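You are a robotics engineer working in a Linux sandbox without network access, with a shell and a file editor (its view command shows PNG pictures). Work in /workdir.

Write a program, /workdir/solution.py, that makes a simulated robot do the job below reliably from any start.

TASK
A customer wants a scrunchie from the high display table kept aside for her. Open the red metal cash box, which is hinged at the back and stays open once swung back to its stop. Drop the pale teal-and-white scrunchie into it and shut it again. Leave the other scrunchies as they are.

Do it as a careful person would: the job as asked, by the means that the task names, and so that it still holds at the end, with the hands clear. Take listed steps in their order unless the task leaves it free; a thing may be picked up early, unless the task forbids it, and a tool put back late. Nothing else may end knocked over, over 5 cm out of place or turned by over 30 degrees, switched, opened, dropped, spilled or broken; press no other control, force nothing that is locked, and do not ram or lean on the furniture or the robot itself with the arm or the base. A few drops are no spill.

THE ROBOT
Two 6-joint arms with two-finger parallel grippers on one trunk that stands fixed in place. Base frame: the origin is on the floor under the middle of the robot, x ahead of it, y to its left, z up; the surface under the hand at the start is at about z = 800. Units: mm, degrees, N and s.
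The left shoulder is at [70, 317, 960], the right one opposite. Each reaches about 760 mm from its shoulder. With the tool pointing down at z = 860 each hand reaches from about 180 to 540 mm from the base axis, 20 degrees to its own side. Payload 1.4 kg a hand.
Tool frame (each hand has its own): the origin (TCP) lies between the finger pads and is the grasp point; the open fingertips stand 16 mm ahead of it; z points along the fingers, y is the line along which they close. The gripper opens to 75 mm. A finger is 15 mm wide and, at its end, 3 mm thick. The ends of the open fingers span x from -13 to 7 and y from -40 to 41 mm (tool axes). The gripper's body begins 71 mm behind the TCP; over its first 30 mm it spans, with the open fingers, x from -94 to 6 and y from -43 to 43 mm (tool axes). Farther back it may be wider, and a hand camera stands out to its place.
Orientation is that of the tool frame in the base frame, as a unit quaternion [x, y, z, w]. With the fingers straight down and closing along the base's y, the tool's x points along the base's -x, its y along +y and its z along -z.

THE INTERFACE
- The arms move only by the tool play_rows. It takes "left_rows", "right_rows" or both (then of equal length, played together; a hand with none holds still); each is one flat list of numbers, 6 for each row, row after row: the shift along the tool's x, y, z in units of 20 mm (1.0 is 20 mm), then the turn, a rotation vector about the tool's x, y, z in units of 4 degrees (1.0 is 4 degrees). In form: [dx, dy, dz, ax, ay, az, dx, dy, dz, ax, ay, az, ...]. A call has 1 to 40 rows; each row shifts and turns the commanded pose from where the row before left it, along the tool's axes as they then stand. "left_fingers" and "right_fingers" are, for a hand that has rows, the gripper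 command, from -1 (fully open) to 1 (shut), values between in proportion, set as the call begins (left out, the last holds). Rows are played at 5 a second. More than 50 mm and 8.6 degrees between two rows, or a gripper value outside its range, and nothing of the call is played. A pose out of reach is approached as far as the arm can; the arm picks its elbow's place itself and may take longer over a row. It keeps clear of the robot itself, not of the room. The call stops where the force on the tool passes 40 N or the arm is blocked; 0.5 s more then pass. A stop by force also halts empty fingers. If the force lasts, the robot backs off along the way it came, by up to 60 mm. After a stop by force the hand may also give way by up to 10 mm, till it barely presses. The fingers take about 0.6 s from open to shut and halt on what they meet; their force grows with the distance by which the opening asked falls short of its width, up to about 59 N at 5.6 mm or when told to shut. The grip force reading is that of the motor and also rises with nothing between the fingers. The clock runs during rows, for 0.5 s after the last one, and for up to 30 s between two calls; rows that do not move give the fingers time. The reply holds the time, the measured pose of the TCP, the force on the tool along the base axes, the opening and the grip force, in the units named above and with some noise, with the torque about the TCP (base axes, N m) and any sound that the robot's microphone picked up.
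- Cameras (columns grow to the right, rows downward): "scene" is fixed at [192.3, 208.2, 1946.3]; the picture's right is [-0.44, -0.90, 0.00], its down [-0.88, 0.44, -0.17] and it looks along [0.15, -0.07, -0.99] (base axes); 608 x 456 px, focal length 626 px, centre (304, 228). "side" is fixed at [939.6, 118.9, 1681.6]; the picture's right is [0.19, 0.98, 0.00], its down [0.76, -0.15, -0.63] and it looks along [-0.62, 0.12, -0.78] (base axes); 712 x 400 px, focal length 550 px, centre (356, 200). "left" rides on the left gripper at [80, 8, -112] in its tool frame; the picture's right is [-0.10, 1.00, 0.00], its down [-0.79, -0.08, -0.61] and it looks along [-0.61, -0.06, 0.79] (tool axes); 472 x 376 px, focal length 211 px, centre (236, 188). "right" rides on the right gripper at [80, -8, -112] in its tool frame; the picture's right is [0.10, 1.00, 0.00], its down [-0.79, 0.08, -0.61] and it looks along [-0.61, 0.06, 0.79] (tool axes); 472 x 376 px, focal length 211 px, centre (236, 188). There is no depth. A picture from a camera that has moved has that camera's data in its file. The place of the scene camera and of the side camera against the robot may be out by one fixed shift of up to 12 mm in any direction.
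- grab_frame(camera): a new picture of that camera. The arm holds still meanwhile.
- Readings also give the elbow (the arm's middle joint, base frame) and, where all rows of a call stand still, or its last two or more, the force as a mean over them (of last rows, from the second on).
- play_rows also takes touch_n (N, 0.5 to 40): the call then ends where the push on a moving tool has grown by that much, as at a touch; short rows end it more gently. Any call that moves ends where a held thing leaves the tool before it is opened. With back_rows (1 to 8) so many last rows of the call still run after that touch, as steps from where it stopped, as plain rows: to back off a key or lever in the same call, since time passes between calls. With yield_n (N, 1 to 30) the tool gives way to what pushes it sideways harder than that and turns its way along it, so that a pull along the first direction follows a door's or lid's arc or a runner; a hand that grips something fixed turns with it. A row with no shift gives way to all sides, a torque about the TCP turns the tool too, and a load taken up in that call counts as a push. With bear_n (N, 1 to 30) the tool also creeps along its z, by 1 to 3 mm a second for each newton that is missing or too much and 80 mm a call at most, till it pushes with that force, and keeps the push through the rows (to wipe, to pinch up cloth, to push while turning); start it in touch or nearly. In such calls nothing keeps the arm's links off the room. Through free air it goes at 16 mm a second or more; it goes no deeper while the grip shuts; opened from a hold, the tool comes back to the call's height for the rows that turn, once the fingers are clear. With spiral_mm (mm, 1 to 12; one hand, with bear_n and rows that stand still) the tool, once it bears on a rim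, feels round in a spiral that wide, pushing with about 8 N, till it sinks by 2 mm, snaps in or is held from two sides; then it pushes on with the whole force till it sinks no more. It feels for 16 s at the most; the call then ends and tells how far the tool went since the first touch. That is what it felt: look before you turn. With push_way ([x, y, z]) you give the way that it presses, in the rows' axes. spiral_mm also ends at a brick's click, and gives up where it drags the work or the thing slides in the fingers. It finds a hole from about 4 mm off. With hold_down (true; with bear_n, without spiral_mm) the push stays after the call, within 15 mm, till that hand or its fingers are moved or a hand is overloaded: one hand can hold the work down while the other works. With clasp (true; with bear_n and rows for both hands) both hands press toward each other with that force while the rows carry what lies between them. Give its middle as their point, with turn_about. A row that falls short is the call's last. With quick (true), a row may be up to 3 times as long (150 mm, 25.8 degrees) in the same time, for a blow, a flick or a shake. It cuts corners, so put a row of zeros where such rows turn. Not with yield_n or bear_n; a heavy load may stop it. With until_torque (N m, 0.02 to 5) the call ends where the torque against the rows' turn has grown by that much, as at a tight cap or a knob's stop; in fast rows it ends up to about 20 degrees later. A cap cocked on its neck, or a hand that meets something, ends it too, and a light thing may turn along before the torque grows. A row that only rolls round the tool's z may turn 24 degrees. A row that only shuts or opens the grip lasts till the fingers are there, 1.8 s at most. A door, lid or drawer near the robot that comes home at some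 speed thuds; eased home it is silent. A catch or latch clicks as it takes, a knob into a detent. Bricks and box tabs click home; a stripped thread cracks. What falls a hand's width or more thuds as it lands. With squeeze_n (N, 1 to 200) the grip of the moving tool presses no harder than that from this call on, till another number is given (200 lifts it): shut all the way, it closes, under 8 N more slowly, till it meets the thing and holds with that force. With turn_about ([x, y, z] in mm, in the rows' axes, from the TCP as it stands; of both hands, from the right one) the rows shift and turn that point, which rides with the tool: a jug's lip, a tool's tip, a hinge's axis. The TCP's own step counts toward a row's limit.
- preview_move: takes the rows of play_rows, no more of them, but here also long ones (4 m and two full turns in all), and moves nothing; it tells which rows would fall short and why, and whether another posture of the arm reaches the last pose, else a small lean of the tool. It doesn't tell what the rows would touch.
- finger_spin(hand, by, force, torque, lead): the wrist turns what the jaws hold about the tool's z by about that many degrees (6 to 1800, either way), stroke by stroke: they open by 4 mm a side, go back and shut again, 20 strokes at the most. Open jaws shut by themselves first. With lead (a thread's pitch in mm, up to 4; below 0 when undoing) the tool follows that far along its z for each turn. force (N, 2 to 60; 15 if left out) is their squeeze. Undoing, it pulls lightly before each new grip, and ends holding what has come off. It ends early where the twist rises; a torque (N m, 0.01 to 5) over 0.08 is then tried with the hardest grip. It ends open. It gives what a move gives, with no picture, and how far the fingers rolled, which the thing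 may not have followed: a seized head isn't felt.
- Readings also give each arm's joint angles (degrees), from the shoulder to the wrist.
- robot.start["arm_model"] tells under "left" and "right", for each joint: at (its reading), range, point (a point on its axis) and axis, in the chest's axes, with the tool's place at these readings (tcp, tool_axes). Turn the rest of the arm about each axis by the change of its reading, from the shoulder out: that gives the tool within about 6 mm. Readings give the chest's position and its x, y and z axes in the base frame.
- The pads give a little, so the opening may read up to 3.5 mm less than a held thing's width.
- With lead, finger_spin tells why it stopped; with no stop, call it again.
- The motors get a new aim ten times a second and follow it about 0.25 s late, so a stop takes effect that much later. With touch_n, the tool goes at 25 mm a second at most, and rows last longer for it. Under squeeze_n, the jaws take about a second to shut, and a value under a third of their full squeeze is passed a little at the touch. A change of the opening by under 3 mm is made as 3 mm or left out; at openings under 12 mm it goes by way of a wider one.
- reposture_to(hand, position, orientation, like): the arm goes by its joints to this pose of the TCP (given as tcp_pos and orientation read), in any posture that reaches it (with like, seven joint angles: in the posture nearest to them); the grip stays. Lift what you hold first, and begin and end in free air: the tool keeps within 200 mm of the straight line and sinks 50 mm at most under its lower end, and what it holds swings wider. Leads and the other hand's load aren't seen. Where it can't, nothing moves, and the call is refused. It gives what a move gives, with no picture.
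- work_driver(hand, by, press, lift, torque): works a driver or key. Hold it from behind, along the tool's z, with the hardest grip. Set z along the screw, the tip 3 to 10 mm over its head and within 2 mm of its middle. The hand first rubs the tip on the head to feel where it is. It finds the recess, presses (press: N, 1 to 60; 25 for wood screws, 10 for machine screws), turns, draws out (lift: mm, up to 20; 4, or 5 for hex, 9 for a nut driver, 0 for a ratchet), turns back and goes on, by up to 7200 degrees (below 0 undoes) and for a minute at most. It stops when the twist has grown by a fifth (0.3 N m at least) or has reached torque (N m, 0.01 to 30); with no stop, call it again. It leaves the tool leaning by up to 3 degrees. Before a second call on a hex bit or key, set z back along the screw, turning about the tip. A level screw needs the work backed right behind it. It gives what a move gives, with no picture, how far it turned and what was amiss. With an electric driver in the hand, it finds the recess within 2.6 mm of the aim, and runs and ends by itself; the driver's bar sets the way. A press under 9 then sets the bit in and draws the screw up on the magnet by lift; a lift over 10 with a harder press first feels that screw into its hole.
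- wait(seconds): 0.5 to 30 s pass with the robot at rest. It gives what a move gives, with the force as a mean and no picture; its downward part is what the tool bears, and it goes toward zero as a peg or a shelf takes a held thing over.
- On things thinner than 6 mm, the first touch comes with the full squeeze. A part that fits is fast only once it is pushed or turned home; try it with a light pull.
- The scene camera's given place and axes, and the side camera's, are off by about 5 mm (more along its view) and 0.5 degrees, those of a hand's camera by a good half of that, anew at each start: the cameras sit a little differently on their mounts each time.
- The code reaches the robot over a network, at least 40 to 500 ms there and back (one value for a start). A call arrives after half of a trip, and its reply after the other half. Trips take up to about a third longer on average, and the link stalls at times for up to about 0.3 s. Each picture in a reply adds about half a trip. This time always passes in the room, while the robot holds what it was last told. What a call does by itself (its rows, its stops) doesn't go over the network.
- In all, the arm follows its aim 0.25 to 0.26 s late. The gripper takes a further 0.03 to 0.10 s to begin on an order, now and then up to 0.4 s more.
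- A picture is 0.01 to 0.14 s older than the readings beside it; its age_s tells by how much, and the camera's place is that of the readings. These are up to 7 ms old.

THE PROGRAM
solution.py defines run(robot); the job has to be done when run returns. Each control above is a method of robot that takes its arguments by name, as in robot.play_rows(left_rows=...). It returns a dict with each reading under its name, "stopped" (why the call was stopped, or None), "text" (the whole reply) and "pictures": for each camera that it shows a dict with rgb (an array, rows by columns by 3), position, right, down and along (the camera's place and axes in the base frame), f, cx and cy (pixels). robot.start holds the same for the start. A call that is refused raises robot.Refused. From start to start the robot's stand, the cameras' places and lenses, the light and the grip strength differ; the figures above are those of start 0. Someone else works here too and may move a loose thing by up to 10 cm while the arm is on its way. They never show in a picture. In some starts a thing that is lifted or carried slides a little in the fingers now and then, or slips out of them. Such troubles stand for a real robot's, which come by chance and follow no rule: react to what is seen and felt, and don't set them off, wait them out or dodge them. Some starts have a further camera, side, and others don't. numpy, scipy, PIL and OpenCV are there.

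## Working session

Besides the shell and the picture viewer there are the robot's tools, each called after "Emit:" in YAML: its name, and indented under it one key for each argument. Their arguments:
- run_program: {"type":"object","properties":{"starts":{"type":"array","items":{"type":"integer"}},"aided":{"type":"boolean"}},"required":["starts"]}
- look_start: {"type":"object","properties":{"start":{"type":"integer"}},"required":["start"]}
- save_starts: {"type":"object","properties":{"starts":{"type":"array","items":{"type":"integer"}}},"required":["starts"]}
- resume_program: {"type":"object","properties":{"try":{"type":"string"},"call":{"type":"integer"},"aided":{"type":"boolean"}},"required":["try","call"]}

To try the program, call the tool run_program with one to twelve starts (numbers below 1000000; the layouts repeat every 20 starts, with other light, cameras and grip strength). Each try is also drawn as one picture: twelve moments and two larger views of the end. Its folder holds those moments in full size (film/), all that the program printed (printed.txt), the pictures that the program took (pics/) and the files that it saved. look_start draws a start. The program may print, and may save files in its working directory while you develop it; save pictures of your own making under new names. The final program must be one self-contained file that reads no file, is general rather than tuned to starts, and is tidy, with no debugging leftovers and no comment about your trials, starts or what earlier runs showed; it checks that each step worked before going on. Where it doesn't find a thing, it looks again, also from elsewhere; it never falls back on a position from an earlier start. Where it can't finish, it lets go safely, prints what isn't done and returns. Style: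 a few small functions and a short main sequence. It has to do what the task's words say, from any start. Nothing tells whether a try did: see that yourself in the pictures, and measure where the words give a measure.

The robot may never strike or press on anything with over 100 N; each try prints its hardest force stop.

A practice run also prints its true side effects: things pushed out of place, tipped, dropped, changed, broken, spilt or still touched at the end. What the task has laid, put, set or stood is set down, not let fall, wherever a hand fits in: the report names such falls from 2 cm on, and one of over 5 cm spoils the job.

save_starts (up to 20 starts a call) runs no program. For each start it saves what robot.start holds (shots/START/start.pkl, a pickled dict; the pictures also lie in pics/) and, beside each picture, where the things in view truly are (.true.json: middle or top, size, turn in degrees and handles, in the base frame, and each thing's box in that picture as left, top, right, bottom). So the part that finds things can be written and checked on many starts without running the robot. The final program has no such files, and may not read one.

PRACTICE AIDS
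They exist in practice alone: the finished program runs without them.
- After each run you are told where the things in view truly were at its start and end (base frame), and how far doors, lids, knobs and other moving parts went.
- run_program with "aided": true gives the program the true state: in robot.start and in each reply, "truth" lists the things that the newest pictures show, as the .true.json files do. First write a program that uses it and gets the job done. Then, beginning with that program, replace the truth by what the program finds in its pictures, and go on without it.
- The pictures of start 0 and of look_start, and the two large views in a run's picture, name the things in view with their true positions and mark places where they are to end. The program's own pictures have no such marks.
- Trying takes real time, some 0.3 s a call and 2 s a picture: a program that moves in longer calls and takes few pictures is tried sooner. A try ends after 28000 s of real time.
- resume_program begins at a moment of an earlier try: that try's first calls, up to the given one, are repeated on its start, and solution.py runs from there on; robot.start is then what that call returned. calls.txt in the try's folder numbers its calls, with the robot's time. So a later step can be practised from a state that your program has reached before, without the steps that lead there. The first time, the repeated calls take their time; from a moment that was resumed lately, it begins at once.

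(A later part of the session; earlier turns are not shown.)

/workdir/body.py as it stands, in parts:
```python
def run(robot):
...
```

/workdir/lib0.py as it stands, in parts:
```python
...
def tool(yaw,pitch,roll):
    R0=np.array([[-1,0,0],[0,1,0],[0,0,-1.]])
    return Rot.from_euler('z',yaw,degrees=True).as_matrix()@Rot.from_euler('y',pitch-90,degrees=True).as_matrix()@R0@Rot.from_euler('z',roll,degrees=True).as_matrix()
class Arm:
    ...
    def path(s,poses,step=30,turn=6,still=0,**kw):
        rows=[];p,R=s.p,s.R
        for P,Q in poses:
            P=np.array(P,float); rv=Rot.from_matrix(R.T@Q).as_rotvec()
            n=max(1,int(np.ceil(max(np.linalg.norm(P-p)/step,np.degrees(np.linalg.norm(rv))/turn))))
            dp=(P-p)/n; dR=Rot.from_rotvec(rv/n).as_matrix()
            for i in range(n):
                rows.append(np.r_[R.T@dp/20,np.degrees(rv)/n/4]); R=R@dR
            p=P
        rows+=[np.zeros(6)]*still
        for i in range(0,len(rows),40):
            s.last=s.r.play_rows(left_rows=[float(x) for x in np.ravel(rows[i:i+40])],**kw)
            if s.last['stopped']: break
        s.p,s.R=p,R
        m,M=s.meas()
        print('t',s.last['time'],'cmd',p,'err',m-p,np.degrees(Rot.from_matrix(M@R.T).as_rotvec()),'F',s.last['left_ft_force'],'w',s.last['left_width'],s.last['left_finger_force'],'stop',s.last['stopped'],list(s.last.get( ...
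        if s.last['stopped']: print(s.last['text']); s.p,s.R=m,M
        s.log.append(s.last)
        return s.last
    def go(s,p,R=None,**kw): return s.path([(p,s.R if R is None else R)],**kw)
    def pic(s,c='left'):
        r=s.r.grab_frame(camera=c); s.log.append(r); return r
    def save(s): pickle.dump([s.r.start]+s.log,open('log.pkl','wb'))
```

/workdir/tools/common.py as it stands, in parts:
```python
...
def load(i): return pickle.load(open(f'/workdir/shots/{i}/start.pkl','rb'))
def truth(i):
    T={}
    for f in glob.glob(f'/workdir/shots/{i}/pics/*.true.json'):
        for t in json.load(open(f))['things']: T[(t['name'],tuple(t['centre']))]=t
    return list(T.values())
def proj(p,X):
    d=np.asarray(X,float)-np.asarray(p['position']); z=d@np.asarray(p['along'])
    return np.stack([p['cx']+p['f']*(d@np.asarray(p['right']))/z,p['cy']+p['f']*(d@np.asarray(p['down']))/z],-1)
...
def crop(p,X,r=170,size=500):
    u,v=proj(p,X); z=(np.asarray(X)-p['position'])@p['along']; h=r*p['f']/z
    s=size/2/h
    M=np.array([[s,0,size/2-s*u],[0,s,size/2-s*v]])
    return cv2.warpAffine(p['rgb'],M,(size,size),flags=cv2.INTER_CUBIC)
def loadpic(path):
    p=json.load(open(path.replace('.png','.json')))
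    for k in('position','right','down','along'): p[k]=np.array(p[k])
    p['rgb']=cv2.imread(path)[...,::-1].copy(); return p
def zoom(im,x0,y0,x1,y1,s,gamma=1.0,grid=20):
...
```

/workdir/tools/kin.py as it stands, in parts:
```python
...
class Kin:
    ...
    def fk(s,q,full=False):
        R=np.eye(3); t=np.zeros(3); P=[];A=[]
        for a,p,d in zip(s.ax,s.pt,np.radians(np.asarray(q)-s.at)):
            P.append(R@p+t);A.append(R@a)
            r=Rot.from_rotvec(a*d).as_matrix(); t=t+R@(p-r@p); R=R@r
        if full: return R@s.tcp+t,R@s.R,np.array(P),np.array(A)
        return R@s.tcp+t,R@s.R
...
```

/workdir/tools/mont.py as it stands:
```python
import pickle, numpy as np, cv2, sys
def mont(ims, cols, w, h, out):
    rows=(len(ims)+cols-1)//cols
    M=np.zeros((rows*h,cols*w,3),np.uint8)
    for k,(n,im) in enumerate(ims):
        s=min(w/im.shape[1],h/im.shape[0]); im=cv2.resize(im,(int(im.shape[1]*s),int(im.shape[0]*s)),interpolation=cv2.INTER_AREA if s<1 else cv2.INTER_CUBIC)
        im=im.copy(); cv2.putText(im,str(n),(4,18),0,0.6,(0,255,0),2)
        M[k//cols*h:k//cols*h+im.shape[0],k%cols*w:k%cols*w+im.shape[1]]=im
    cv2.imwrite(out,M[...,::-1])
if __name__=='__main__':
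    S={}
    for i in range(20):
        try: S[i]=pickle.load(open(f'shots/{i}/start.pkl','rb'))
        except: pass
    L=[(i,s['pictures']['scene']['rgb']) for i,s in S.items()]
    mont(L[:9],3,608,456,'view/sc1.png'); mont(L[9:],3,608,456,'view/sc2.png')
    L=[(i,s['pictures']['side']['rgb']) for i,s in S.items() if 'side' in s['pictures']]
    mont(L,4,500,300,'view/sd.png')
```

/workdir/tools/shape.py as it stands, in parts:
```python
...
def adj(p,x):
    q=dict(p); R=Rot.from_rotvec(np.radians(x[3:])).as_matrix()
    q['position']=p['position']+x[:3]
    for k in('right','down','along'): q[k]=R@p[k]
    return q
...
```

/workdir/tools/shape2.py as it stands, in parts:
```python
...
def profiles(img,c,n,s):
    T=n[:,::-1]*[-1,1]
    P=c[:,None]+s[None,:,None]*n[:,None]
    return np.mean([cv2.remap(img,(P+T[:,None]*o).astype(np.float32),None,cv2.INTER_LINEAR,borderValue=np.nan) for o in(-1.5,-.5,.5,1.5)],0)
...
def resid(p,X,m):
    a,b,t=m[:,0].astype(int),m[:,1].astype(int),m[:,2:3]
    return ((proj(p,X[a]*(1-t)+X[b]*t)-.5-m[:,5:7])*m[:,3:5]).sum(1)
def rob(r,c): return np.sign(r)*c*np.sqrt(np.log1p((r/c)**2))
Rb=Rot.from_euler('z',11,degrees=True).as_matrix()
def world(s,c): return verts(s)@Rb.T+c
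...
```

View /workdir/view/a.png

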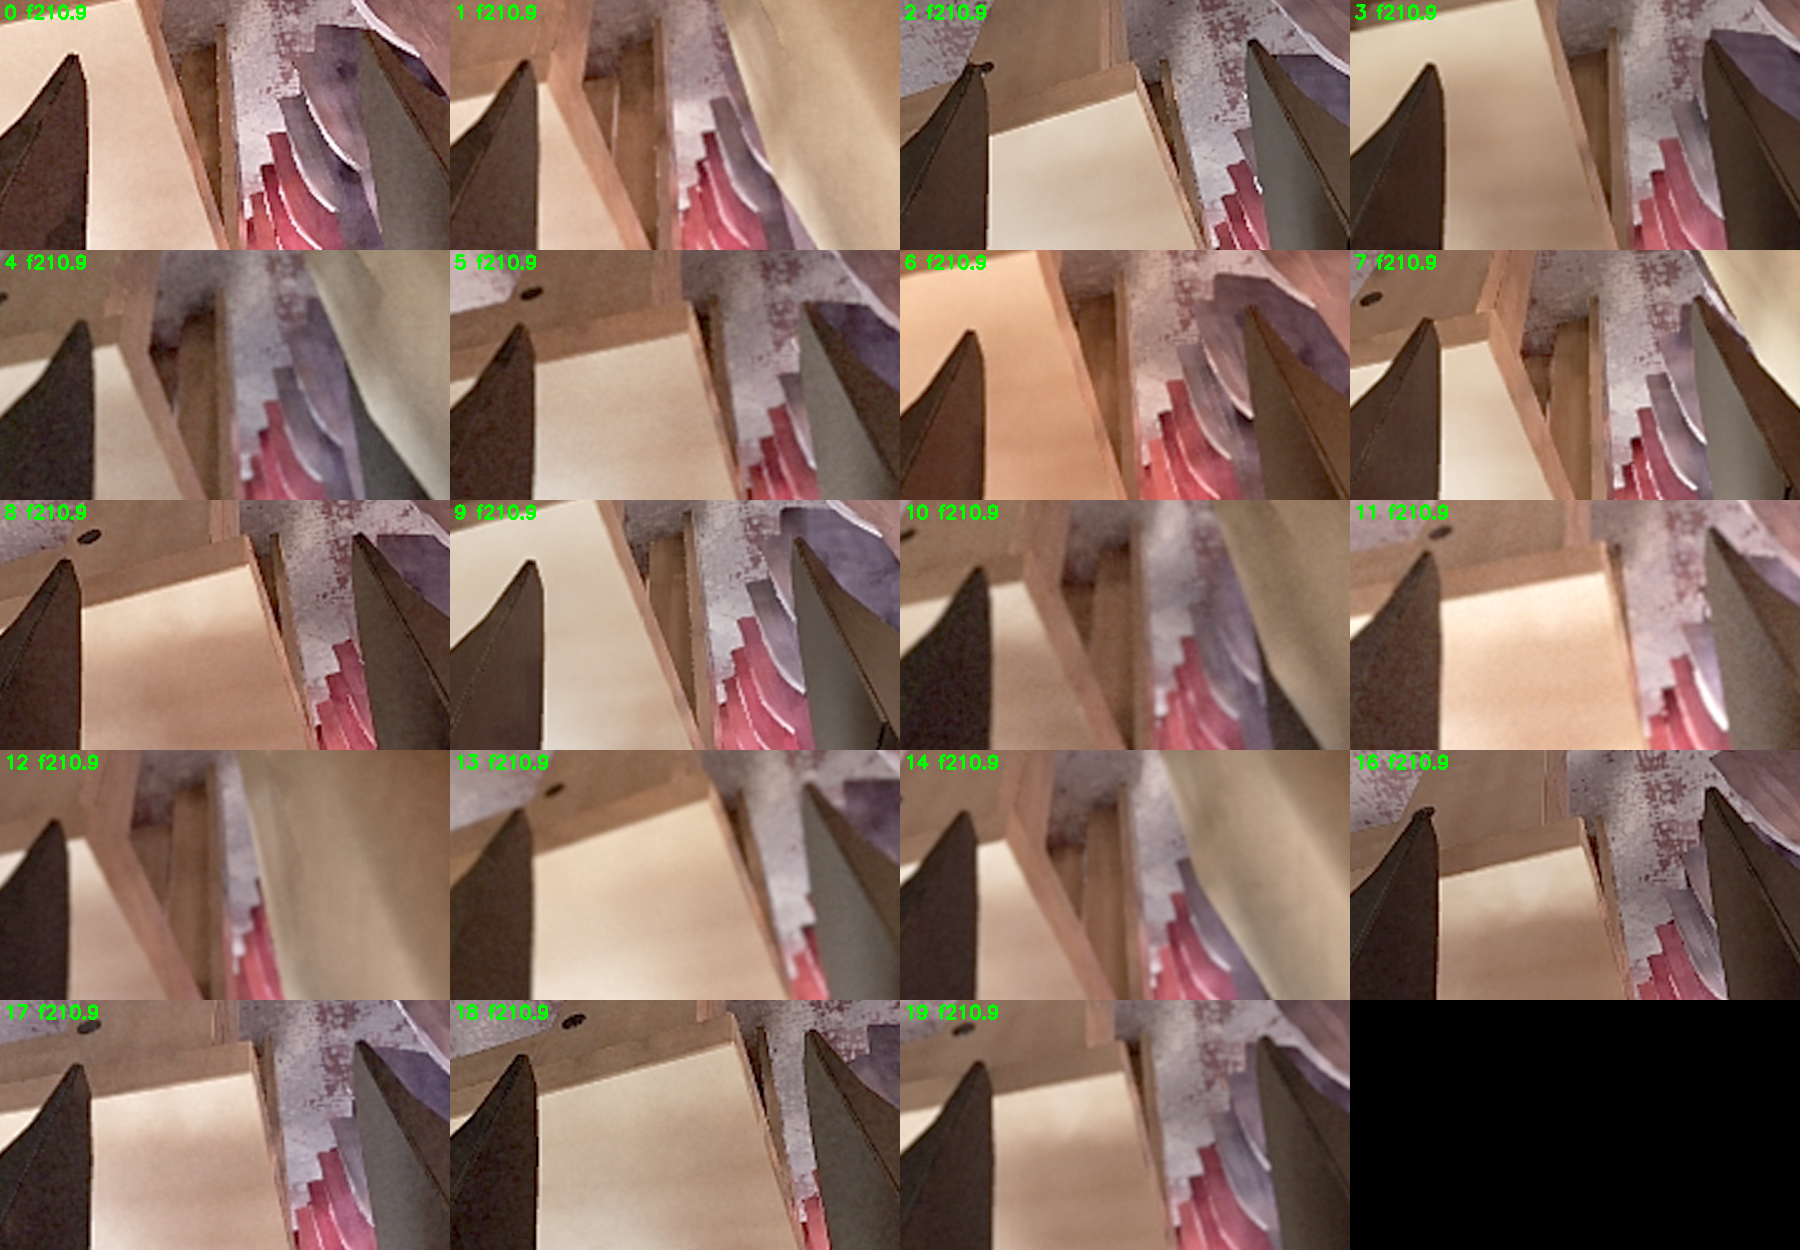

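```bash
cd /workdir/tools; cat > jo.py <<'E'
from shape2 import *
from kin import Kin
S,items=pickle.load(open('../view/shape.pkl','rb')); I={i['name']:i for i in items}
for run,bad in(('002_start12',()),('003_start4',('003/011',))):
    L=pickle.load(open(f'../runs/{run}/log.pkl','rb')); k=Kin(L[0]); V=[]; names=[n for n in I if n.startswith(run[:3]+'/')]
    for r in L[1:]:
        if 'left_tcp_pos' in r: last=r
        elif 'left' in r['pictures']: V.append(last)
    V=[(I[n],v) for n,v in zip(names,V) if n not in bad]
    def cam(it,v,x):
        q=np.array(v['left_joint angles'])[k.idx]; p,R,P,A=k.fk(q,True)
        com=p+R@[-44,0,-120]; g=np.array([0,0,-1.])
        tau=np.array([A[j]@(np.cross(com-P[j],g)+(0.6*np.cross(P[3]-P[j],g) if j<3 else 0)+(.6*np.cross(P[2]-P[j],g) if j<2 else 0)) for j in range(6)])
        tau/=np.array([1,600,500,100,100,50])
        p2,R2=k.fk(q+x[:6]+x[12:18]*tau); D=R2@R.T; c=dict(it['p'])
        c['position']=D@(c['position']-p+R@x[6:9])+p2+Rb@x[18:21]; D=D@Rot.from_rotvec(R@np.radians(x[9:12])).as_matrix()
        for a in('right','down','along'): c[a]=D@c[a]
        return c,p2-p
    for gs in(1e-3,1.):
        sig=np.r_[[2]*6,[2]*3,[.3]*3,[gs]*6,[1,1,.5]]
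        x=np.zeros(21)
        for c in(5,2,.7):
            x=least_squares(lambda x:np.concatenate([rob(resid(cam(it,v,x)[0],world(S,it['c']),it['m']),c) for it,v in V]+[x/sig]),x).x
        print(run,x)
        print('  med',np.array([np.median(abs(resid(cam(it,v,x)[0],world(S,it['c']),it['m']))) for it,v in V]))
    for it,v in V: print(it['name'],np.round(Rb.T@(v['left_tcp_pos']-it['c'])),np.round(Rb.T@cam(it,v,x)[1],1))
E
python3 jo.py
```

```text
002_start12 [-1.02 -0.79  1.04 -1.73 -2.36  0.39 -0.83  3.41  2.6  -0.22 -0.3  -0.18  0.    0.    0.   -0.   -0.    0.   -2.15  0.42  0.31]
  med [0.22 0.19 0.19 0.21 0.19 0.26 0.47]
002_start12 [-1.11 -1.41  1.09 -2.   -2.47  0.28 -1.94  3.51  1.7  -0.33 -0.16 -0.18  0.    0.4   0.43  0.18 -0.39  0.01 -2.02 -0.54 -0.16]
  med [0.21 0.19 0.2  0.15 0.19 0.25 0.43]
002/006 [-92.  41. 251.] [ 2.  -2.2 -0.3]
002/008 [-111.   -0.  159.] [ 1.1 -2.2 -0.6]
002/010 [-122.   -1.  119.] [ 0.8 -2.3 -0.5]
002/013 [-121.   -1.  129.] [-0.3 -1.4 -2.6]
002/015 [-131.   -1.   99.] [-0.7 -0.1 -3.9]
002/019 [-120.   -1.   82.] [-0.5  0.  -3.3]
002/024 [ -1.   2. 150.] [ 1.2  0.  -1.9]
003_start4 [-0.18 -0.38  0.61 -0.59 -0.64  1.64  4.95  2.54 -5.99 -0.41  0.06 -0.15 -0.    0.   -0.   -0.   -0.   -0.    1.02  0.9   1.38]
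  med [0.35 0.41 0.28 0.36 0.41 0.26 0.73 0.42 0.36 1.71 1.04]
003_start4 [-0.11 -0.32  1.79 -0.91 -0.43  1.63  5.11  3.3  -7.3  -0.12 -0.04 -0.19  0.   -0.07 -1.02 -0.15 -1.04  0.    0.95  0.48  0.67]
  med [0.32 0.36 0.34 0.27 0.34 0.3  0.35 0.32 0.25 1.73 0.94]
003/003 [-87.  82. 234.] [-0.1 -1.9 -2.3]
003/006 [-55.  73. 188.] [-0.3 -1.8 -2. ]
003/008 [-150.   70.  142.] [-0.4 -2.  -2.3]
003/013 [-170.   84.  102.] [-0.2 -0.9 -2.9]
003/015 [-170.   84.  101.] [-0.2 -0.8 -2.9]
003/017 [-160.   67.  100.] [-0.4 -0.7 -2.5]
003/020 [-165.   81.  102.] [-2.1  1.8 -4.1]
003/022 [-190.   73.  124.] [-1.7  1.4 -4.3]
003/025 [-217.   61.  133.] [-1.4  1.6 -4.5]
003/028 [-148.   82.  199.] [-1.2 -0.5 -3.7]
003/030 [-32. 114. 224.] [-1.1 -0.5 -2.5]
```

```bash
cd /workdir/tools; cat > jo2.py <<'E'
from shape2 import *
np.set_printoptions(precision=1)
S,items=pickle.load(open('../view/shape.pkl','rb')); I={i['name']:i for i in items}
for run in('002_start12','003_start4'):
    L=pickle.load(open(f'../runs/{run}/log.pkl','rb')); V=[]; names=[n for n in I if n.startswith(run[:3]+'/')]
    for r in L[1:]:
        if 'left_tcp_pos' in r: last=r
        elif 'left' in r['pictures']: V.append(last)
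    for n,v in zip(names,V):
        it=I[n]; x=it['x']; R=Rot.from_quat(v['left_orientation']).as_matrix(); D=Rot.from_rotvec(np.radians(x[3:])).as_matrix()
        e=x[:3]+(D-np.eye(3))@(v['left_tcp_pos']-it['p']['position'])
        print(n,'base',e,x[3:],'tool',R.T@e,R.T@x[3:],np.round(v['left_joint angles']))
E
python3 jo2.py
```

```text
002/006 base [ 2.   1.1 -0.7] [-2.  -1.4  1.3] tool [-2.   0.7  1. ] [ 2.  -1.  -1.7] [ 6.  9.  0. 78. 83. 92. 16.]
002/008 base [ 1.6 -0.  -2.3] [-2.  -1.1  1.6] tool [-1.2 -0.3  2.5] [ 1.9 -0.7 -2. ] [ 14.   6.   0. 102.  63.  94.  24.]
002/010 base [ 1.1  1.9 -2.4] [-2.6 -1.1  1.3] tool [-1.1  1.7  2.6] [ 2.5 -0.6 -1.7] [ 15.   6.   0. 112.  54.  94.  25.]
002/013 base [ 1.7 -0.8 -1. ] [-2.6 -0.8  0.6] tool [-1.4 -0.2  1.7] [ 1.3 -1.7 -1.9] [ 28.  -7.   0. 126.  37. 108. -10.]
002/015 base [ 8.3 -4.5 -6.4] [-4.   0.9 -0.4] tool [-6.   1.6  9.6] [ 1.7 -3.1 -2. ] [ 40. -10.   0. 144.  19. 120. -46.]
002/019 base [ 2.7 -5.2 -2.1] [-2.1 -0.6  0.6] tool [-5.7 -0.1  2.7] [-0.2 -1.3 -1.9] [ 38.  -6.   0. 146.  12. 119. -48.]
002/024 base [ 1.8 -5.  -4.5] [-2.  -3.2  2. ] tool [-5.3 -0.   4.6] [-2.8 -2.2 -2.4] [ 16.  24.   0.  84.  64.  95. -64.]
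003/003 base [-4.   0.6  7.4] [ 0.  -0.1  2.1] tool [ 3.7  0.6 -7.6] [-0.1 -0.1 -2.1] [-2. 14.  0. 76. 88. 90.  0.]
003/006 base [-4.5  0.9  6.8] [ 0.1 -0.2  2.1] tool [ 4.1  1.  -7. ] [-0.1 -0.2 -2.1] [-1. 20.  0. 78. 79. 90.  1.]
003/008 base [-7.1  3.4  4.1] [-0.9 -0.   1.7] tool [ 4.8  2.4 -7. ] [ 0.  -0.1 -1.9] [  4. -23.   0. 133.  43.  89.  -4.]
003/011 base [ 24.1  -0.5 -15.6] [-0.6  4.   2.6] tool [ 2.7  7.2 27.6] [ 3.8  0.9 -2.7] [ 28. -52.   0. 154.  38. 103. -75.]
003/013 base [-0.2  6.2  4.9] [-2.3 -0.1  0.5] tool [ 6.1  3.  -3.9] [-0.4 -1.  -2. ] [ 22. -66.   0. 172.  24. 101. -81.]
003/015 base [0.1 6.2 4.9] [-2.3  0.   0.5] tool [ 6.2  3.3 -3.7] [-0.3 -1.1 -2.1] [ 22. -65.   0. 173.  23. 101. -81.]
003/017 base [ 4.4 -4.7  3.3] [-1.7  0.5  1.2] tool [-3.1  6.1  2.3] [-0.1 -0.1 -2.1] [ 14. -62.   0. 173.  18.  87. -92.]
003/020 base [-1.4  3.6  3.4] [-1.3  0.2  1.8] tool [ 4.   2.7 -1.7] [ 0.9  0.7 -2. ] [ 42. -20.   0. 157.  21. 138. -33.]
003/022 base [-8.7  3.   5.5] [-0.9 -1.2  1.7] tool [ 7.  -0.6 -8.2] [-0.5  0.3 -2.1] [ 48. -23.   0. 149.  41. 136. -22.]
003/025 base [-8.3  2.1  5. ] [-1.  -1.3  1.7] tool [ 5.8 -1.1 -8. ] [-0.6  0.2 -2.2] [ 58. -22.   0. 146.  53. 136.  -9.]
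003/028 base [-6.4  2.1  9.3] [-0.4 -0.5  1.8] tool [  5.2  -0.1 -10.2] [-0.1  0.3 -1.9] [ 24. -18.   0. 121.  62. 113. -42.]
003/030 base [ 3.2  2.1 11.5] [ 0.9 -1.6  1.8] tool [ 1.5  6.8 -9.9] [-1.7  0.9 -1.7] [  2.   5.   0.  92.  68.  97. -72.]
```

```bash
cd /workdir; python3 - <<'E'
s=open('lib0.py').read()
s=s.replace("""            if s.last['stopped']: break
""","""            short=[x for x in s.last['text'].split('\\n') if 'out of reach' in x]
            if s.last['stopped'] or short: break
""").replace("if s.last['stopped']: print(s.last['text']); s.p,s.R=m,M","if s.last['stopped'] or short: print(short or s.last['text']); s.p,s.R=m,M\n        for x in s.last['text'].split('\\n'):\n            if 'sound' in x or 'heard' in x or 'thud' in x or 'click' in x: print('   ',x)").replace("print('t',","print('t',s.last.get('left_mean force'),")
open('lib0.py','w').write(s)
E
cat > body.py <<'E'
def run(robot):
    a=Arm(robot)
    b=[t for t in robot.start['truth'] if t['name']=='cash box'][0]
    c=np.array(b['centre']);c[2]=800
    d=np.array([np.cos(np.radians(11)),np.sin(np.radians(11)),0]); l=np.array([-d[1],d[0],0])
    def B(x,y,z): return c+d*(x+1)+l*y+[0,0,z+2]
    def P(x,y,z,phi,w=75):
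        R=tool(11,phi,90)@Rot.from_euler('y',-12,degrees=True).as_matrix()
        return B(x,y,z)-R@[3,-w/2,16],R
    def lid(th,s,phi,w=75,y=22,u=166.7):
        t,f=np.radians(th),np.radians(phi)
        return P(83.5-u*np.cos(t)+s*np.cos(f),y,53+u*np.sin(t)-s*np.sin(f),phi,w)
    def show():
        for cam in('left','side'): r=a.pic(cam)
        print([(t['name'],t['centre'],{k:v for k,v in t.items() if k not in('name','centre','size','foot_top_z')}) for t in r['truth'] if 'cash' in t['name']])
    a.go([210,470,1050],tool(10,80,0))
    a.go(*P(-130,60,150,55))
    a.go(*P(-125,45,70,45),still=2); show()
    a.go(*P(-100,22,44,42),still=3); show()
    a.go(*P(-81,22,44,42),step=4,still=3); show()
    a.go(*P(-81,22,66,55),step=4,turn=2,still=3); show()
    a.path([lid(12,15,60)],step=4,turn=2,still=3); show()
    a.path([lid(20,25,60)],step=6,turn=2,still=3); show()
    a.path([lid(t,30,60) for t in(30,40,50,60)],step=12,turn=2,still=3); show()
    a.save()
E
cat lib0.py body.py > solution.py
```

```text
(no output)
```

Emit:
run_program:
  starts: [12]
  aided: true

```text
start 12: the program ran to its end; ended at 25 s after 23 calls; force stops 0; side effects: none; picture: runs/004_start12/film.png
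truly, at the start (base frame, mm): scrunchie middle [497.0, 473.0, 971.0], turned -10.0 degrees; cash box middle [457.0, 243.0, 826.0], turned -79.0 degrees; shoe riser middle [515.0, -407.0, 828.0], turned 100.0 degrees; sneaker middle [516.0, -412.0, 904.0], turned 94.0 degrees; zip pouch middle [503.0, -165.0, 857.0], turned 100.0 degrees; sneaker middle [656.0, -400.0, 848.0], turned 92.0 degrees; scrunchie middle [458.0, 502.0, 943.0], turned -110.0 degrees; sweater on a hanger middle [156.0, 942.0, 941.0], turned 86.0 degrees; scrunchie middle [489.0, 601.0, 943.0], turned -160.0 degrees; sweater on a hanger middle [111.0, 945.0, 941.0], turned 86.0 degrees; quilted handbag middle [484.0, 25.0, 880.0], turned 100.0 degrees; visor middle [689.0, -121.0, 836.0], turned 96.0 degrees; woven shoulder bag middle [436.0, 11.0, 1072.0], turned 100.0 degrees; pedestal tray middle [521.0, 534.0, 873.0], turned 100.0 degrees; scrunchie middle [526.0, 563.0, 971.0], turned -60.0 degrees; buckle sandal middle [766.0, -423.0, 834.0], turned 112.0 degrees
truly, at the end (base frame, mm): scrunchie middle [497.0, 473.0, 971.0], turned -10.0 degrees; cash box middle [457.0, 243.0, 827.0], turned -79.0 degrees; cash box lid middle [455.0, 243.0, 876.0], turned to -0.0 degrees (shut 0.0, open 105.0); shoe riser middle [515.0, -407.0, 828.0], turned 100.0 degrees; sneaker middle [516.0, -412.0, 904.0], turned 94.0 degrees; zip pouch middle [503.0, -165.0, 857.0], turned 100.0 degrees; scrunchie middle [558.0, 469.0, 943.0], turned 100.0 degrees; scrunchie middle [458.0, 502.0, 943.0], turned -110.0 degrees; woven shoulder bag middle [436.0, 11.0, 1072.0], turned 100.0 degrees; quilted handbag middle [484.0, 25.0, 880.0], turned 100.0 degrees; sneaker middle [656.0, -400.0, 848.0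], turned 92.0 degrees; pedestal tray middle [521.0, 534.0, 873.0], turned 100.0 degrees; scrunchie middle [526.0, 563.0, 971.0], turned -60.0 degrees; scrunchie middle [585.0, 565.0, 943.0], turned 150.0 degrees; sunglasses middle [633.0, 490.0, 826.0], turned 82.0 degrees; scrunchie middle [489.0, 601.0, 943.0], turned -160.0 degrees
truly, parts that move: cash box lid turns from 0 (shut) to 105 (open) degrees: -0 at the start, -0 to -0 on the way, -0 at the end
], 'moves': 'turns', 'axis': [-0.19, 0.98, 0.0], 'pivot': [541.0, 259.0, 854.0], 'now': -0.0, 'shut_open': [0.0, 105.0]})]
t [0.13, 1.06, 2.24] 10.0 cmd [368.3 248.6 884.8] err [ 0.3 -1.   1.4] [ 0.1 -0.2 -0.1] F [-0.7, 1.4, 2.0] w 75.1 0.0 stop None []
[('cash box', [457.0, 243.0, 826.0], {'yaw': -79.0, 'tilt': 0}), ('cash box lid', [455.0, 243.0, 876.0], {'handles': [[372.0, 226.0, 860.0]], 'moves': 'turns', 'axis': [-0.19, 0.98, 0.0], 'pivot': [541.0, 259.0, 854.0], 'now': -0.0, 'shut_open': [0.0, 105.0]})]
t [-3.71, 0.49, 0.46] 12.6 cmd [387.  252.2 884.8] err [-4.8  0.7 -4.2] [0.4 0.7 0.4] F [-3.3, -0.2, -0.3] w 75.1 0.0 stop None []
[('cash box', [457.0, 243.0, 826.0], {'yaw': -79.0, 'tilt': 0}), ('cash box lid', [455.0, 243.0, 876.0], {'handles': [[372.0, 226.0, 860.0]], 'moves': 'turns', 'axis': [-0.19, 0.98, 0.0], 'pivot': [541.0, 259.0, 854.0], 'now': -0.0, 'shut_open': [0.0, 105.0]})]
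t [-4.09, 0.68, -1.17] 15.8 cmd [395.2 253.8 902.8] err [-2.  -0.7 -0.7] [-0.1  0.1 -0.1] F [-3.2, 0.1, -1.1] w 75.1 0.1 stop None []
[('cash box', [457.0, 243.0, 827.0], {'yaw': -79.0, 'tilt': 0}), ('cash box lid', [455.0, 243.0, 876.0], {'handles': [[372.0, 226.0, 861.0]], 'moves': 'turns', 'axis': [-0.19, 0.98, 0.0], 'pivot': [541.0, 259.0, 855.0], 'now': -0.0, 'shut_open': [0.0, 105.0]})]
t [-4.45, -0.09, -1.55] 18.3 cmd [406.9 256.1 909.5] err [-5.2 -1.  -2.3] [-0.1  0.6  0.2] F [-3.1, -0.3, -1.0] w 75.1 0.1 stop None []
[('cash box', [457.0, 243.0, 827.0], {'yaw': -79.0, 'tilt': 0}), ('cash box lid', [455.0, 243.0, 876.0], {'handles': [[372.0, 226.0, 861.0]], 'moves': 'turns', 'axis': [-0.19, 0.98, 0.0], 'pivot': [541.0, 259.0, 855.0], 'now': -0.0, 'shut_open': [0.0, 105.0]})]
t [-3.98, 0.73, -0.8] 20.6 cmd [418.1 258.2 923.2] err [-5.9 -0.2 -3.4] [-0.2  1.   0.3] F [-4.1, -0.1, -0.1] w 75.1 0.0 stop None []
[('cash box', [457.0, 243.0, 827.0], {'yaw': -79.0, 'tilt': 0}), ('cash box lid', [455.0, 243.0, 876.0], {'handles': [[372.0, 226.0, 861.0]], 'moves': 'turns', 'axis': [-0.19, 0.98, 0.0], 'pivot': [541.0, 259.0, 855.0], 'now': -0.0, 'shut_open': [0.0, 105.0]})]
t [-4.58, -0.08, -2.34] 24.7 cmd [ 492.5  272.7 1006.2] err [-1.8 -1.2  0.5] [ 0.  -0.3  0.4] F [-4.3, -0.3, -1.3] w 75.1 0.2 stop None []
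[('cash box', [457.0, 243.0, 827.0], {'yaw': -79.0, 'tilt': 0}), ('cash box lid', [455.0, 243.0, 876.0], {'handles': [[372.0, 226.0, 861.0]], 'moves': 'turns', 'axis': [-0.19, 0.98, 0.0], 'pivot': [541.0, 259.0, 855.0], 'now': -0.0, 'shut_open': [0.0, 105.0]})]
```

```bash
cd /workdir/tools; cat > steps.py <<'E'
from common import *
from mont import mont
import sys
run=glob.glob(f'/workdir/runs/{sys.argv[1]}*')[0]; a,b=int(sys.argv[2]),int(sys.argv[3])
box=[int(v) for v in sys.argv[4].split(',')] if len(sys.argv)>4 else (130,60,330,260)
H=sorted(glob.glob(run+'/pics/*left.png'))[1:][a:b]; S=sorted(glob.glob(run+'/pics/*side.png'))[1:][a:b]
c=np.array([t for t in truth(int(run.split('start')[1])%20) if t['name']=='cash box'][0]['centre'])
L=[(f[-12:-4],zoom(loadpic(f)['rgb'],*box,400/(box[2]-box[0]),.6,0)) for f in H]+[(f[-12:-4],crop(loadpic(f),c+[0,0,90],190,400)) for f in S]
mont(L,len(H),400,400,'../view/a.png')
E
python3 steps.py 004 1 6; grep '^t ' ../runs/004*/printed.txt | head -4
```

```text
t None 2.2 cmd [ 210.  470. 1050.] err [-0.5  2.1 -0.7] [-0.2  0.5  0. ] F [-2.0, -0.5, -2.8] w 75.1 0.1 stop None []
t None 6.2 cmd [339.8 281.7 986.8] err [-0.3  0.4  1.3] [-0.4  0.1  0.3] F [2.6, -1.1, 3.9] w 75.1 0.0 stop None []
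t [-0.09, 1.07, 2.38] 7.9 cmd [341.4 266.8 910. ] err [ 2.6 -0.2  3.9] [-0.4 -0.2 -0. ] F [-0.4, 1.3, 2.6] w 75.1 0.2 stop None []
t [0.13, 1.06, 2.24] 10.0 cmd [368.3 248.6 884.8] err [ 0.3 -1.   1.4] [ 0.1 -0.2 -0.1] F [-0.7, 1.4, 2.0] w 75.1 0.0 stop None []
```

View /workdir/view/a.png

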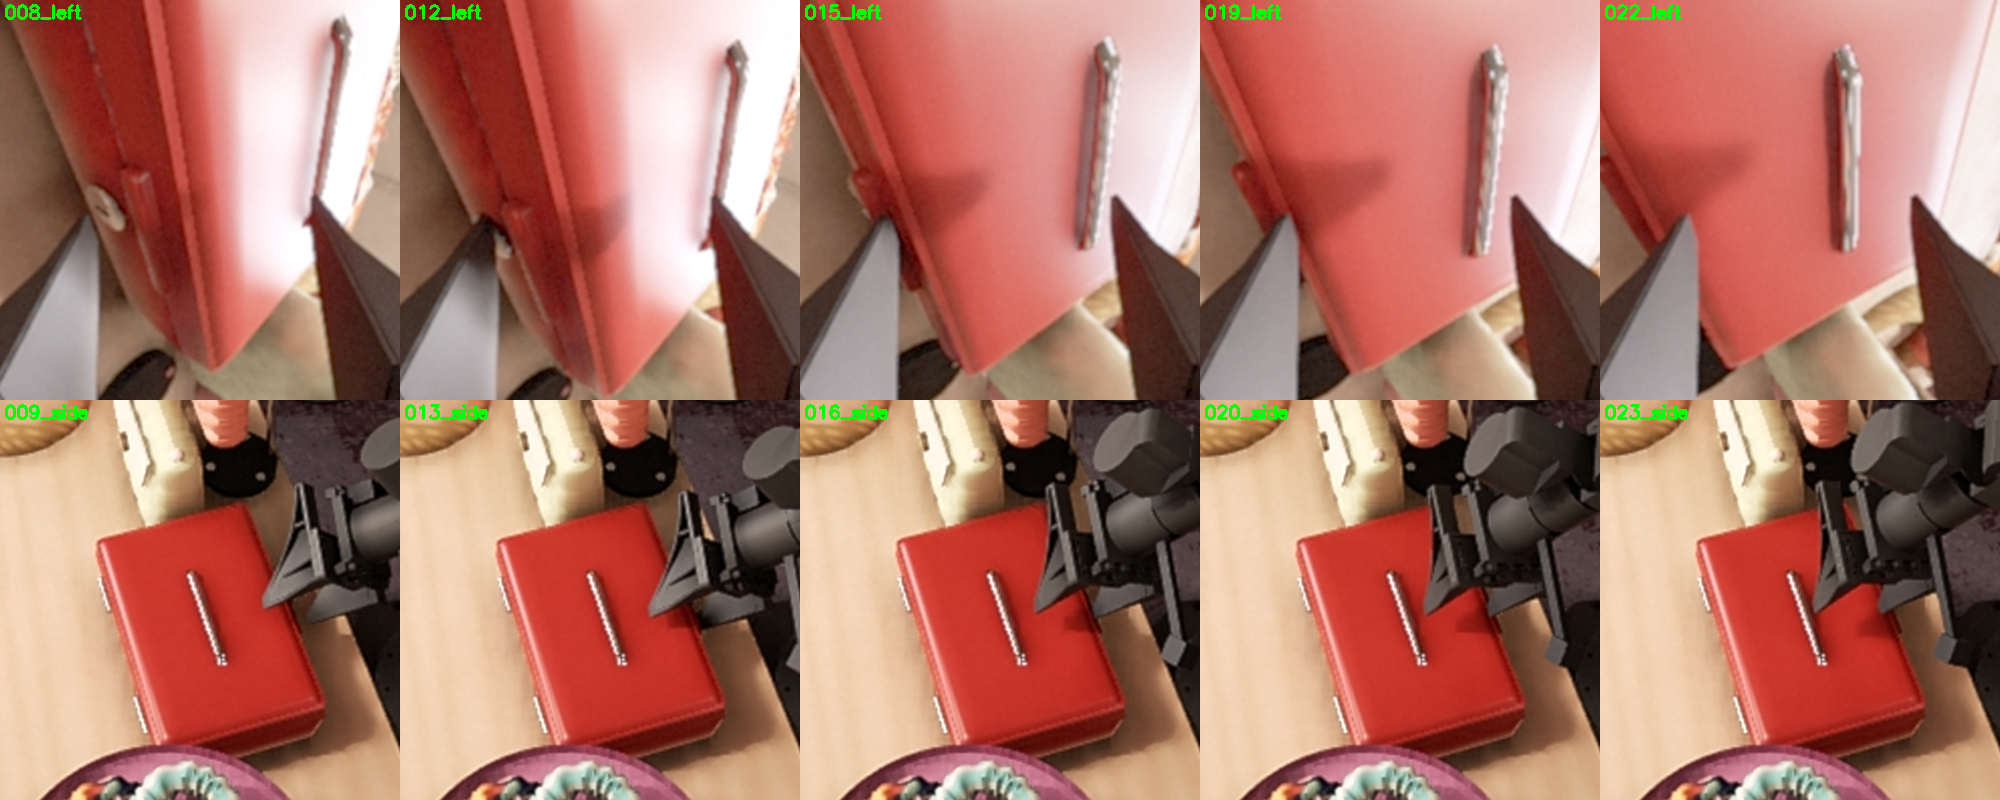

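Emit:
save_starts:
  starts: [20,21,22,23,24,25,26,27,28,29,30,31,32,33,34,35,36,37,38,39]

```text
shots/20: start.pkl, pics/000_scene.true.json, pics/000_right.true.json, pics/000_left.true.json, pics/000_side.true.json
shots/21: start.pkl, pics/000_scene.true.json, pics/000_right.true.json, pics/000_left.true.json, pics/000_side.true.json
shots/22: start.pkl, pics/000_scene.true.json, pics/000_right.true.json, pics/000_left.true.json, pics/000_side.true.json
start 23: the simulator could not run this start; take another
shots/24: start.pkl, pics/000_scene.true.json, pics/000_right.true.json, pics/000_left.true.json, pics/000_side.true.json
shots/25: start.pkl, pics/000_scene.true.json, pics/000_right.true.json, pics/000_left.true.json, pics/000_side.true.json
shots/26: start.pkl, pics/000_scene.true.json, pics/000_right.true.json, pics/000_left.true.json, pics/000_side.true.json
shots/27: start.pkl, pics/000_scene.true.json, pics/000_right.true.json, pics/000_left.true.json, pics/000_side.true.json
start 28: the simulator could not run this start; take another
start 29: the simulator could not run this start; take another
shots/30: start.pkl, pics/000_scene.true.json, pics/000_right.true.json, pics/000_left.true.json, pics/000_side.true.json
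shots/31: start.pkl, pics/000_scene.true.json, pics/000_right.true.json, pics/000_left.true.json, pics/000_side.true.json
shots/32: start.pkl, pics/000_scene.true.json, pics/000_right.true.json, pics/000_left.true.json, pics/000_side.true.json
shots/33: start.pkl, pics/000_scene.true.json, pics/000_right.true.json, pics/000_left.true.json, pics/000_side.true.json
shots/34: start.pkl, pics/000_scene.true.json, pics/000_right.true.json, pics/000_left.true.json, pics/000_side.true.json
start 35: the simulator could not run this start; take another
shots/36: start.pkl, pics/000_scene.true.json, pics/000_right.true.json, pics/000_left.true.json, pics/000_side.true.json
shots/37: start.pkl, pics/000_scene.true.json, pics/000_right.true.json, pics/000_left.true.json, pics/000_side.true.json
start 38: the simulator could not run this start; take another
shots/39: start.pkl, pics/000_scene.true.json, pics/000_right.true.json, pics/000_left.true.json, pics/000_side.true.json
```

```bash
cd /workdir/tools; cat > fing.py <<'E'
from shape2 import *
import os
# symmetric finger outline: inner face's far edge (x,z) at y=37.5, and the outer edge (x,y,z)
F0=np.array([ -2,16, -9,9, -20,-8, -42,-37,   41,15, 44,0, 47,-14, 53,-36, 58,-54.])
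def segs(F,w=37.5):
    I=np.array([(x,w,z) for x,z in F[:8].reshape(-1,2)]); O=np.array([(8,y+w-37.5,z) for y,z in F[8:].reshape(-1,2)])
    X=np.r_[I,O,I*[1,-1,1],O*[1,-1,1]]
    E=[(i+1,i) for i in range(3)]+[(i,i+1) for i in range(4,8)]
    E+=[(b+9,a+9) for a,b in E]
    return X,E
def toolcam(r,p,hand):
    R=Rot.from_quat(r[hand+'_orientation']).as_matrix(); c=dict(p); c['position']=R.T@(p['position']-r[hand+'_tcp_pos'])
    for k in('right','down','along'): c[k]=R.T@p[k]
    return c
def fsearch(p,X,E,rad):
    uv=proj(p,X)-.5; rows=[]
    for a,b in E:
        e=uv[b]-uv[a]; L=np.linalg.norm(e); N=max(1,int(L/3))
        rows+=[(a,b,(i+.5)/N,e[1]/L,-e[0]/L) for i in range(N)]
    m=np.array(rows); a,b,t,n=m[:,0].astype(int),m[:,1].astype(int),m[:,2:3],m[:,3:5]
    c=proj(p,X[a]*(1-t)+X[b]*t)-.5; s=np.arange(-rad-3,rad+3.1,.5)
    col=profiles(p['rgb'].astype(np.float32),c,n,s); f=np.log(col.max(2)+25)
    g=f[:,9:-3]-f[:,3:-9]; i=g.argmax(1); ok=g.max(1)>.3
    W=col[np.arange(len(m))[:,None],i[:,None]+np.arange(13)]
    ci,co=W[:,:3].mean(1),W[:,10:].mean(1); v=ci-co
    al=np.clip(((W[:,2:11]-co[:,None])*v[:,None]).sum(2)/((v*v).sum(1)[:,None]+1e-6),0,1)
    return np.c_[m,c+(s[i+2]-.25+al.sum(1)*.5)[:,None]*n][ok]
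if __name__=='__main__':
    items=[]
    for i in range(40):
        if not os.path.exists(f'../shots/{i}/start.pkl'): continue
        s=load(i)
        for h in('left','right'):
            if h=='left' and s['left_tcp_pos'][1]>600: continue
            items.append(dict(name=f'{i}{h}',p=toolcam(s,s['pictures'][h],h),x=np.zeros(6)))
    for run,k in(('002_start12',2),('003_start4',1)):
        L=pickle.load(open(f'../runs/{run}/log.pkl','rb')); V=[]
        for r in L[1:]:
            if 'left_tcp_pos' in r: last=r
            elif 'left' in r['pictures']: V.append(toolcam(last,r['pictures']['left'],'left'))
        for j in(0,k): items.append(dict(name=run,p=V[j],x=np.zeros(6)))
    sig=np.array([3,3,3,.3,.3,.3]); F=F0.copy()
    for rnd in range(7):
        X,E=segs(F)
        for it in items:
            if rnd<3: it['x']=np.zeros(6)
            for rad in((10,7,4) if rnd<3 else (3,)):
                m=it['m']=fsearch(adj(it['p'],it['x']),X,E,rad)
                it['x']=least_squares(lambda x:np.r_[rob(resid(adj(it['p'],x),X,m),max(.6,rad/4))/max(2,rad/2),x/sig],it['x']).x
        for gn in range(3):
            H=np.eye(len(F))/9; g=(F-F0)/9; keep=[]
            for it in items:
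                one=lambda F,e:resid(adj(it['p'],e),segs(F)[0],it['m'])
                e=it['x']; r=one(F,e); w=1/(1+(r/(2 if rnd<2 else .6))**2)/4
                A=np.array([(one(F+.01*u,e)-r)/.01 for u in np.eye(len(F))]).T; B=np.array([(one(F,e+.01*u)-r)/.01 for u in np.eye(6)]).T
                Hb=np.linalg.inv(B.T*w@B+np.diag(1/sig**2)); gb=B.T@(w*r)+e/sig**2; C=A.T*w@B
                H+=A.T*w@A-C@Hb@C.T; g+=A.T@(w*r)-C@Hb@gb; keep.append((Hb,gb,C))
            dx=-np.linalg.solve(H,g); F=F+dx
            for it,(Hb,gb,C) in zip(items,keep): it['x']=it['x']-Hb@(gb+C.T@dx)
    print(np.round(F,1).tolist()); X,E=segs(F)
    xs=np.array([it['x'] for it in items]); print(xs.mean(0),xs.std(0))
    for h in('left','right'): print(h,np.mean([it['x'] for it in items if h in it['name']],0))
    for it in items[:6]+items[-4:]:
        r=resid(adj(it['p'],it['x']),X,it['m']); print(it['name'],it['x'],len(r),round(np.median(abs(r)),2),round(np.mean(abs(r)<1),2))
    from mont import mont
    L=[]
    for it in items[:2]+items[-3::2]:
        im=zoom(it['p']['rgb'],90,140,390,280,3,.6,0); uv=(proj(adj(it['p'],it['x']),X)-.5-[90,140])*3
        for a,b in E: cv2.line(im,tuple(np.int32(uv[a])),tuple(np.int32(uv[b])),(0,255,255),1)
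        L.append((it['name'],im))
    mont(L,2,900,420,'../view/a.png')
E
time python3 fing.py
```

```text
[-1.7, 15.6, -9.7, 9.3, -20.9, -5.8, -41.2, -37.5, 38.4, 14.5, 41.2, 0.1, 43.8, -14.5, 53.0, -36.3, 60.0, -53.2]
[-0.01  0.16 -0.02 -0.03  0.    0.  ] [2.69 1.81 2.68 0.1  0.05 0.06]
left [-0.51 -0.58 -0.33 -0.03 -0.01  0.04]
right [ 0.13  0.43  0.26 -0.02  0.   -0.02]
0left [-4.83 -2.22  2.18  0.04 -0.06  0.03] 116 0.09 0.91
0right [-1.66 -1.13  4.44 -0.06 -0.04  0.05] 107 0.15 0.99
1right [ 1.4   4.56 -1.18 -0.03  0.02 -0.14] 129 0.09 0.98
2left [ 0.62 -0.47 -1.29 -0.09 -0.02  0.07] 106 0.12 0.98
2right [ 1.28 -0.04 -0.22 -0.04 -0.01 -0.02] 127 0.09 0.99
3left [ 0.82 -1.98 -1.53 -0.03  0.04  0.08] 127 0.11 0.98
002_start12 [-0.93  3.57  3.03 -0.17  0.06 -0.05] 124 0.3 0.94
002_start12 [-1.65  3.57  3.93 -0.15  0.09 -0.03] 133 0.19 0.99
003_start4 [ 4.25  0.04 -4.77 -0.16  0.03  0.09] 120 0.17 0.94
003_start4 [ 4.69  0.34 -4.98 -0.15  0.03  0.08] 122 0.17 0.95
real	0m23.113s
user	0m22.796s
sys	0m0.316s
```

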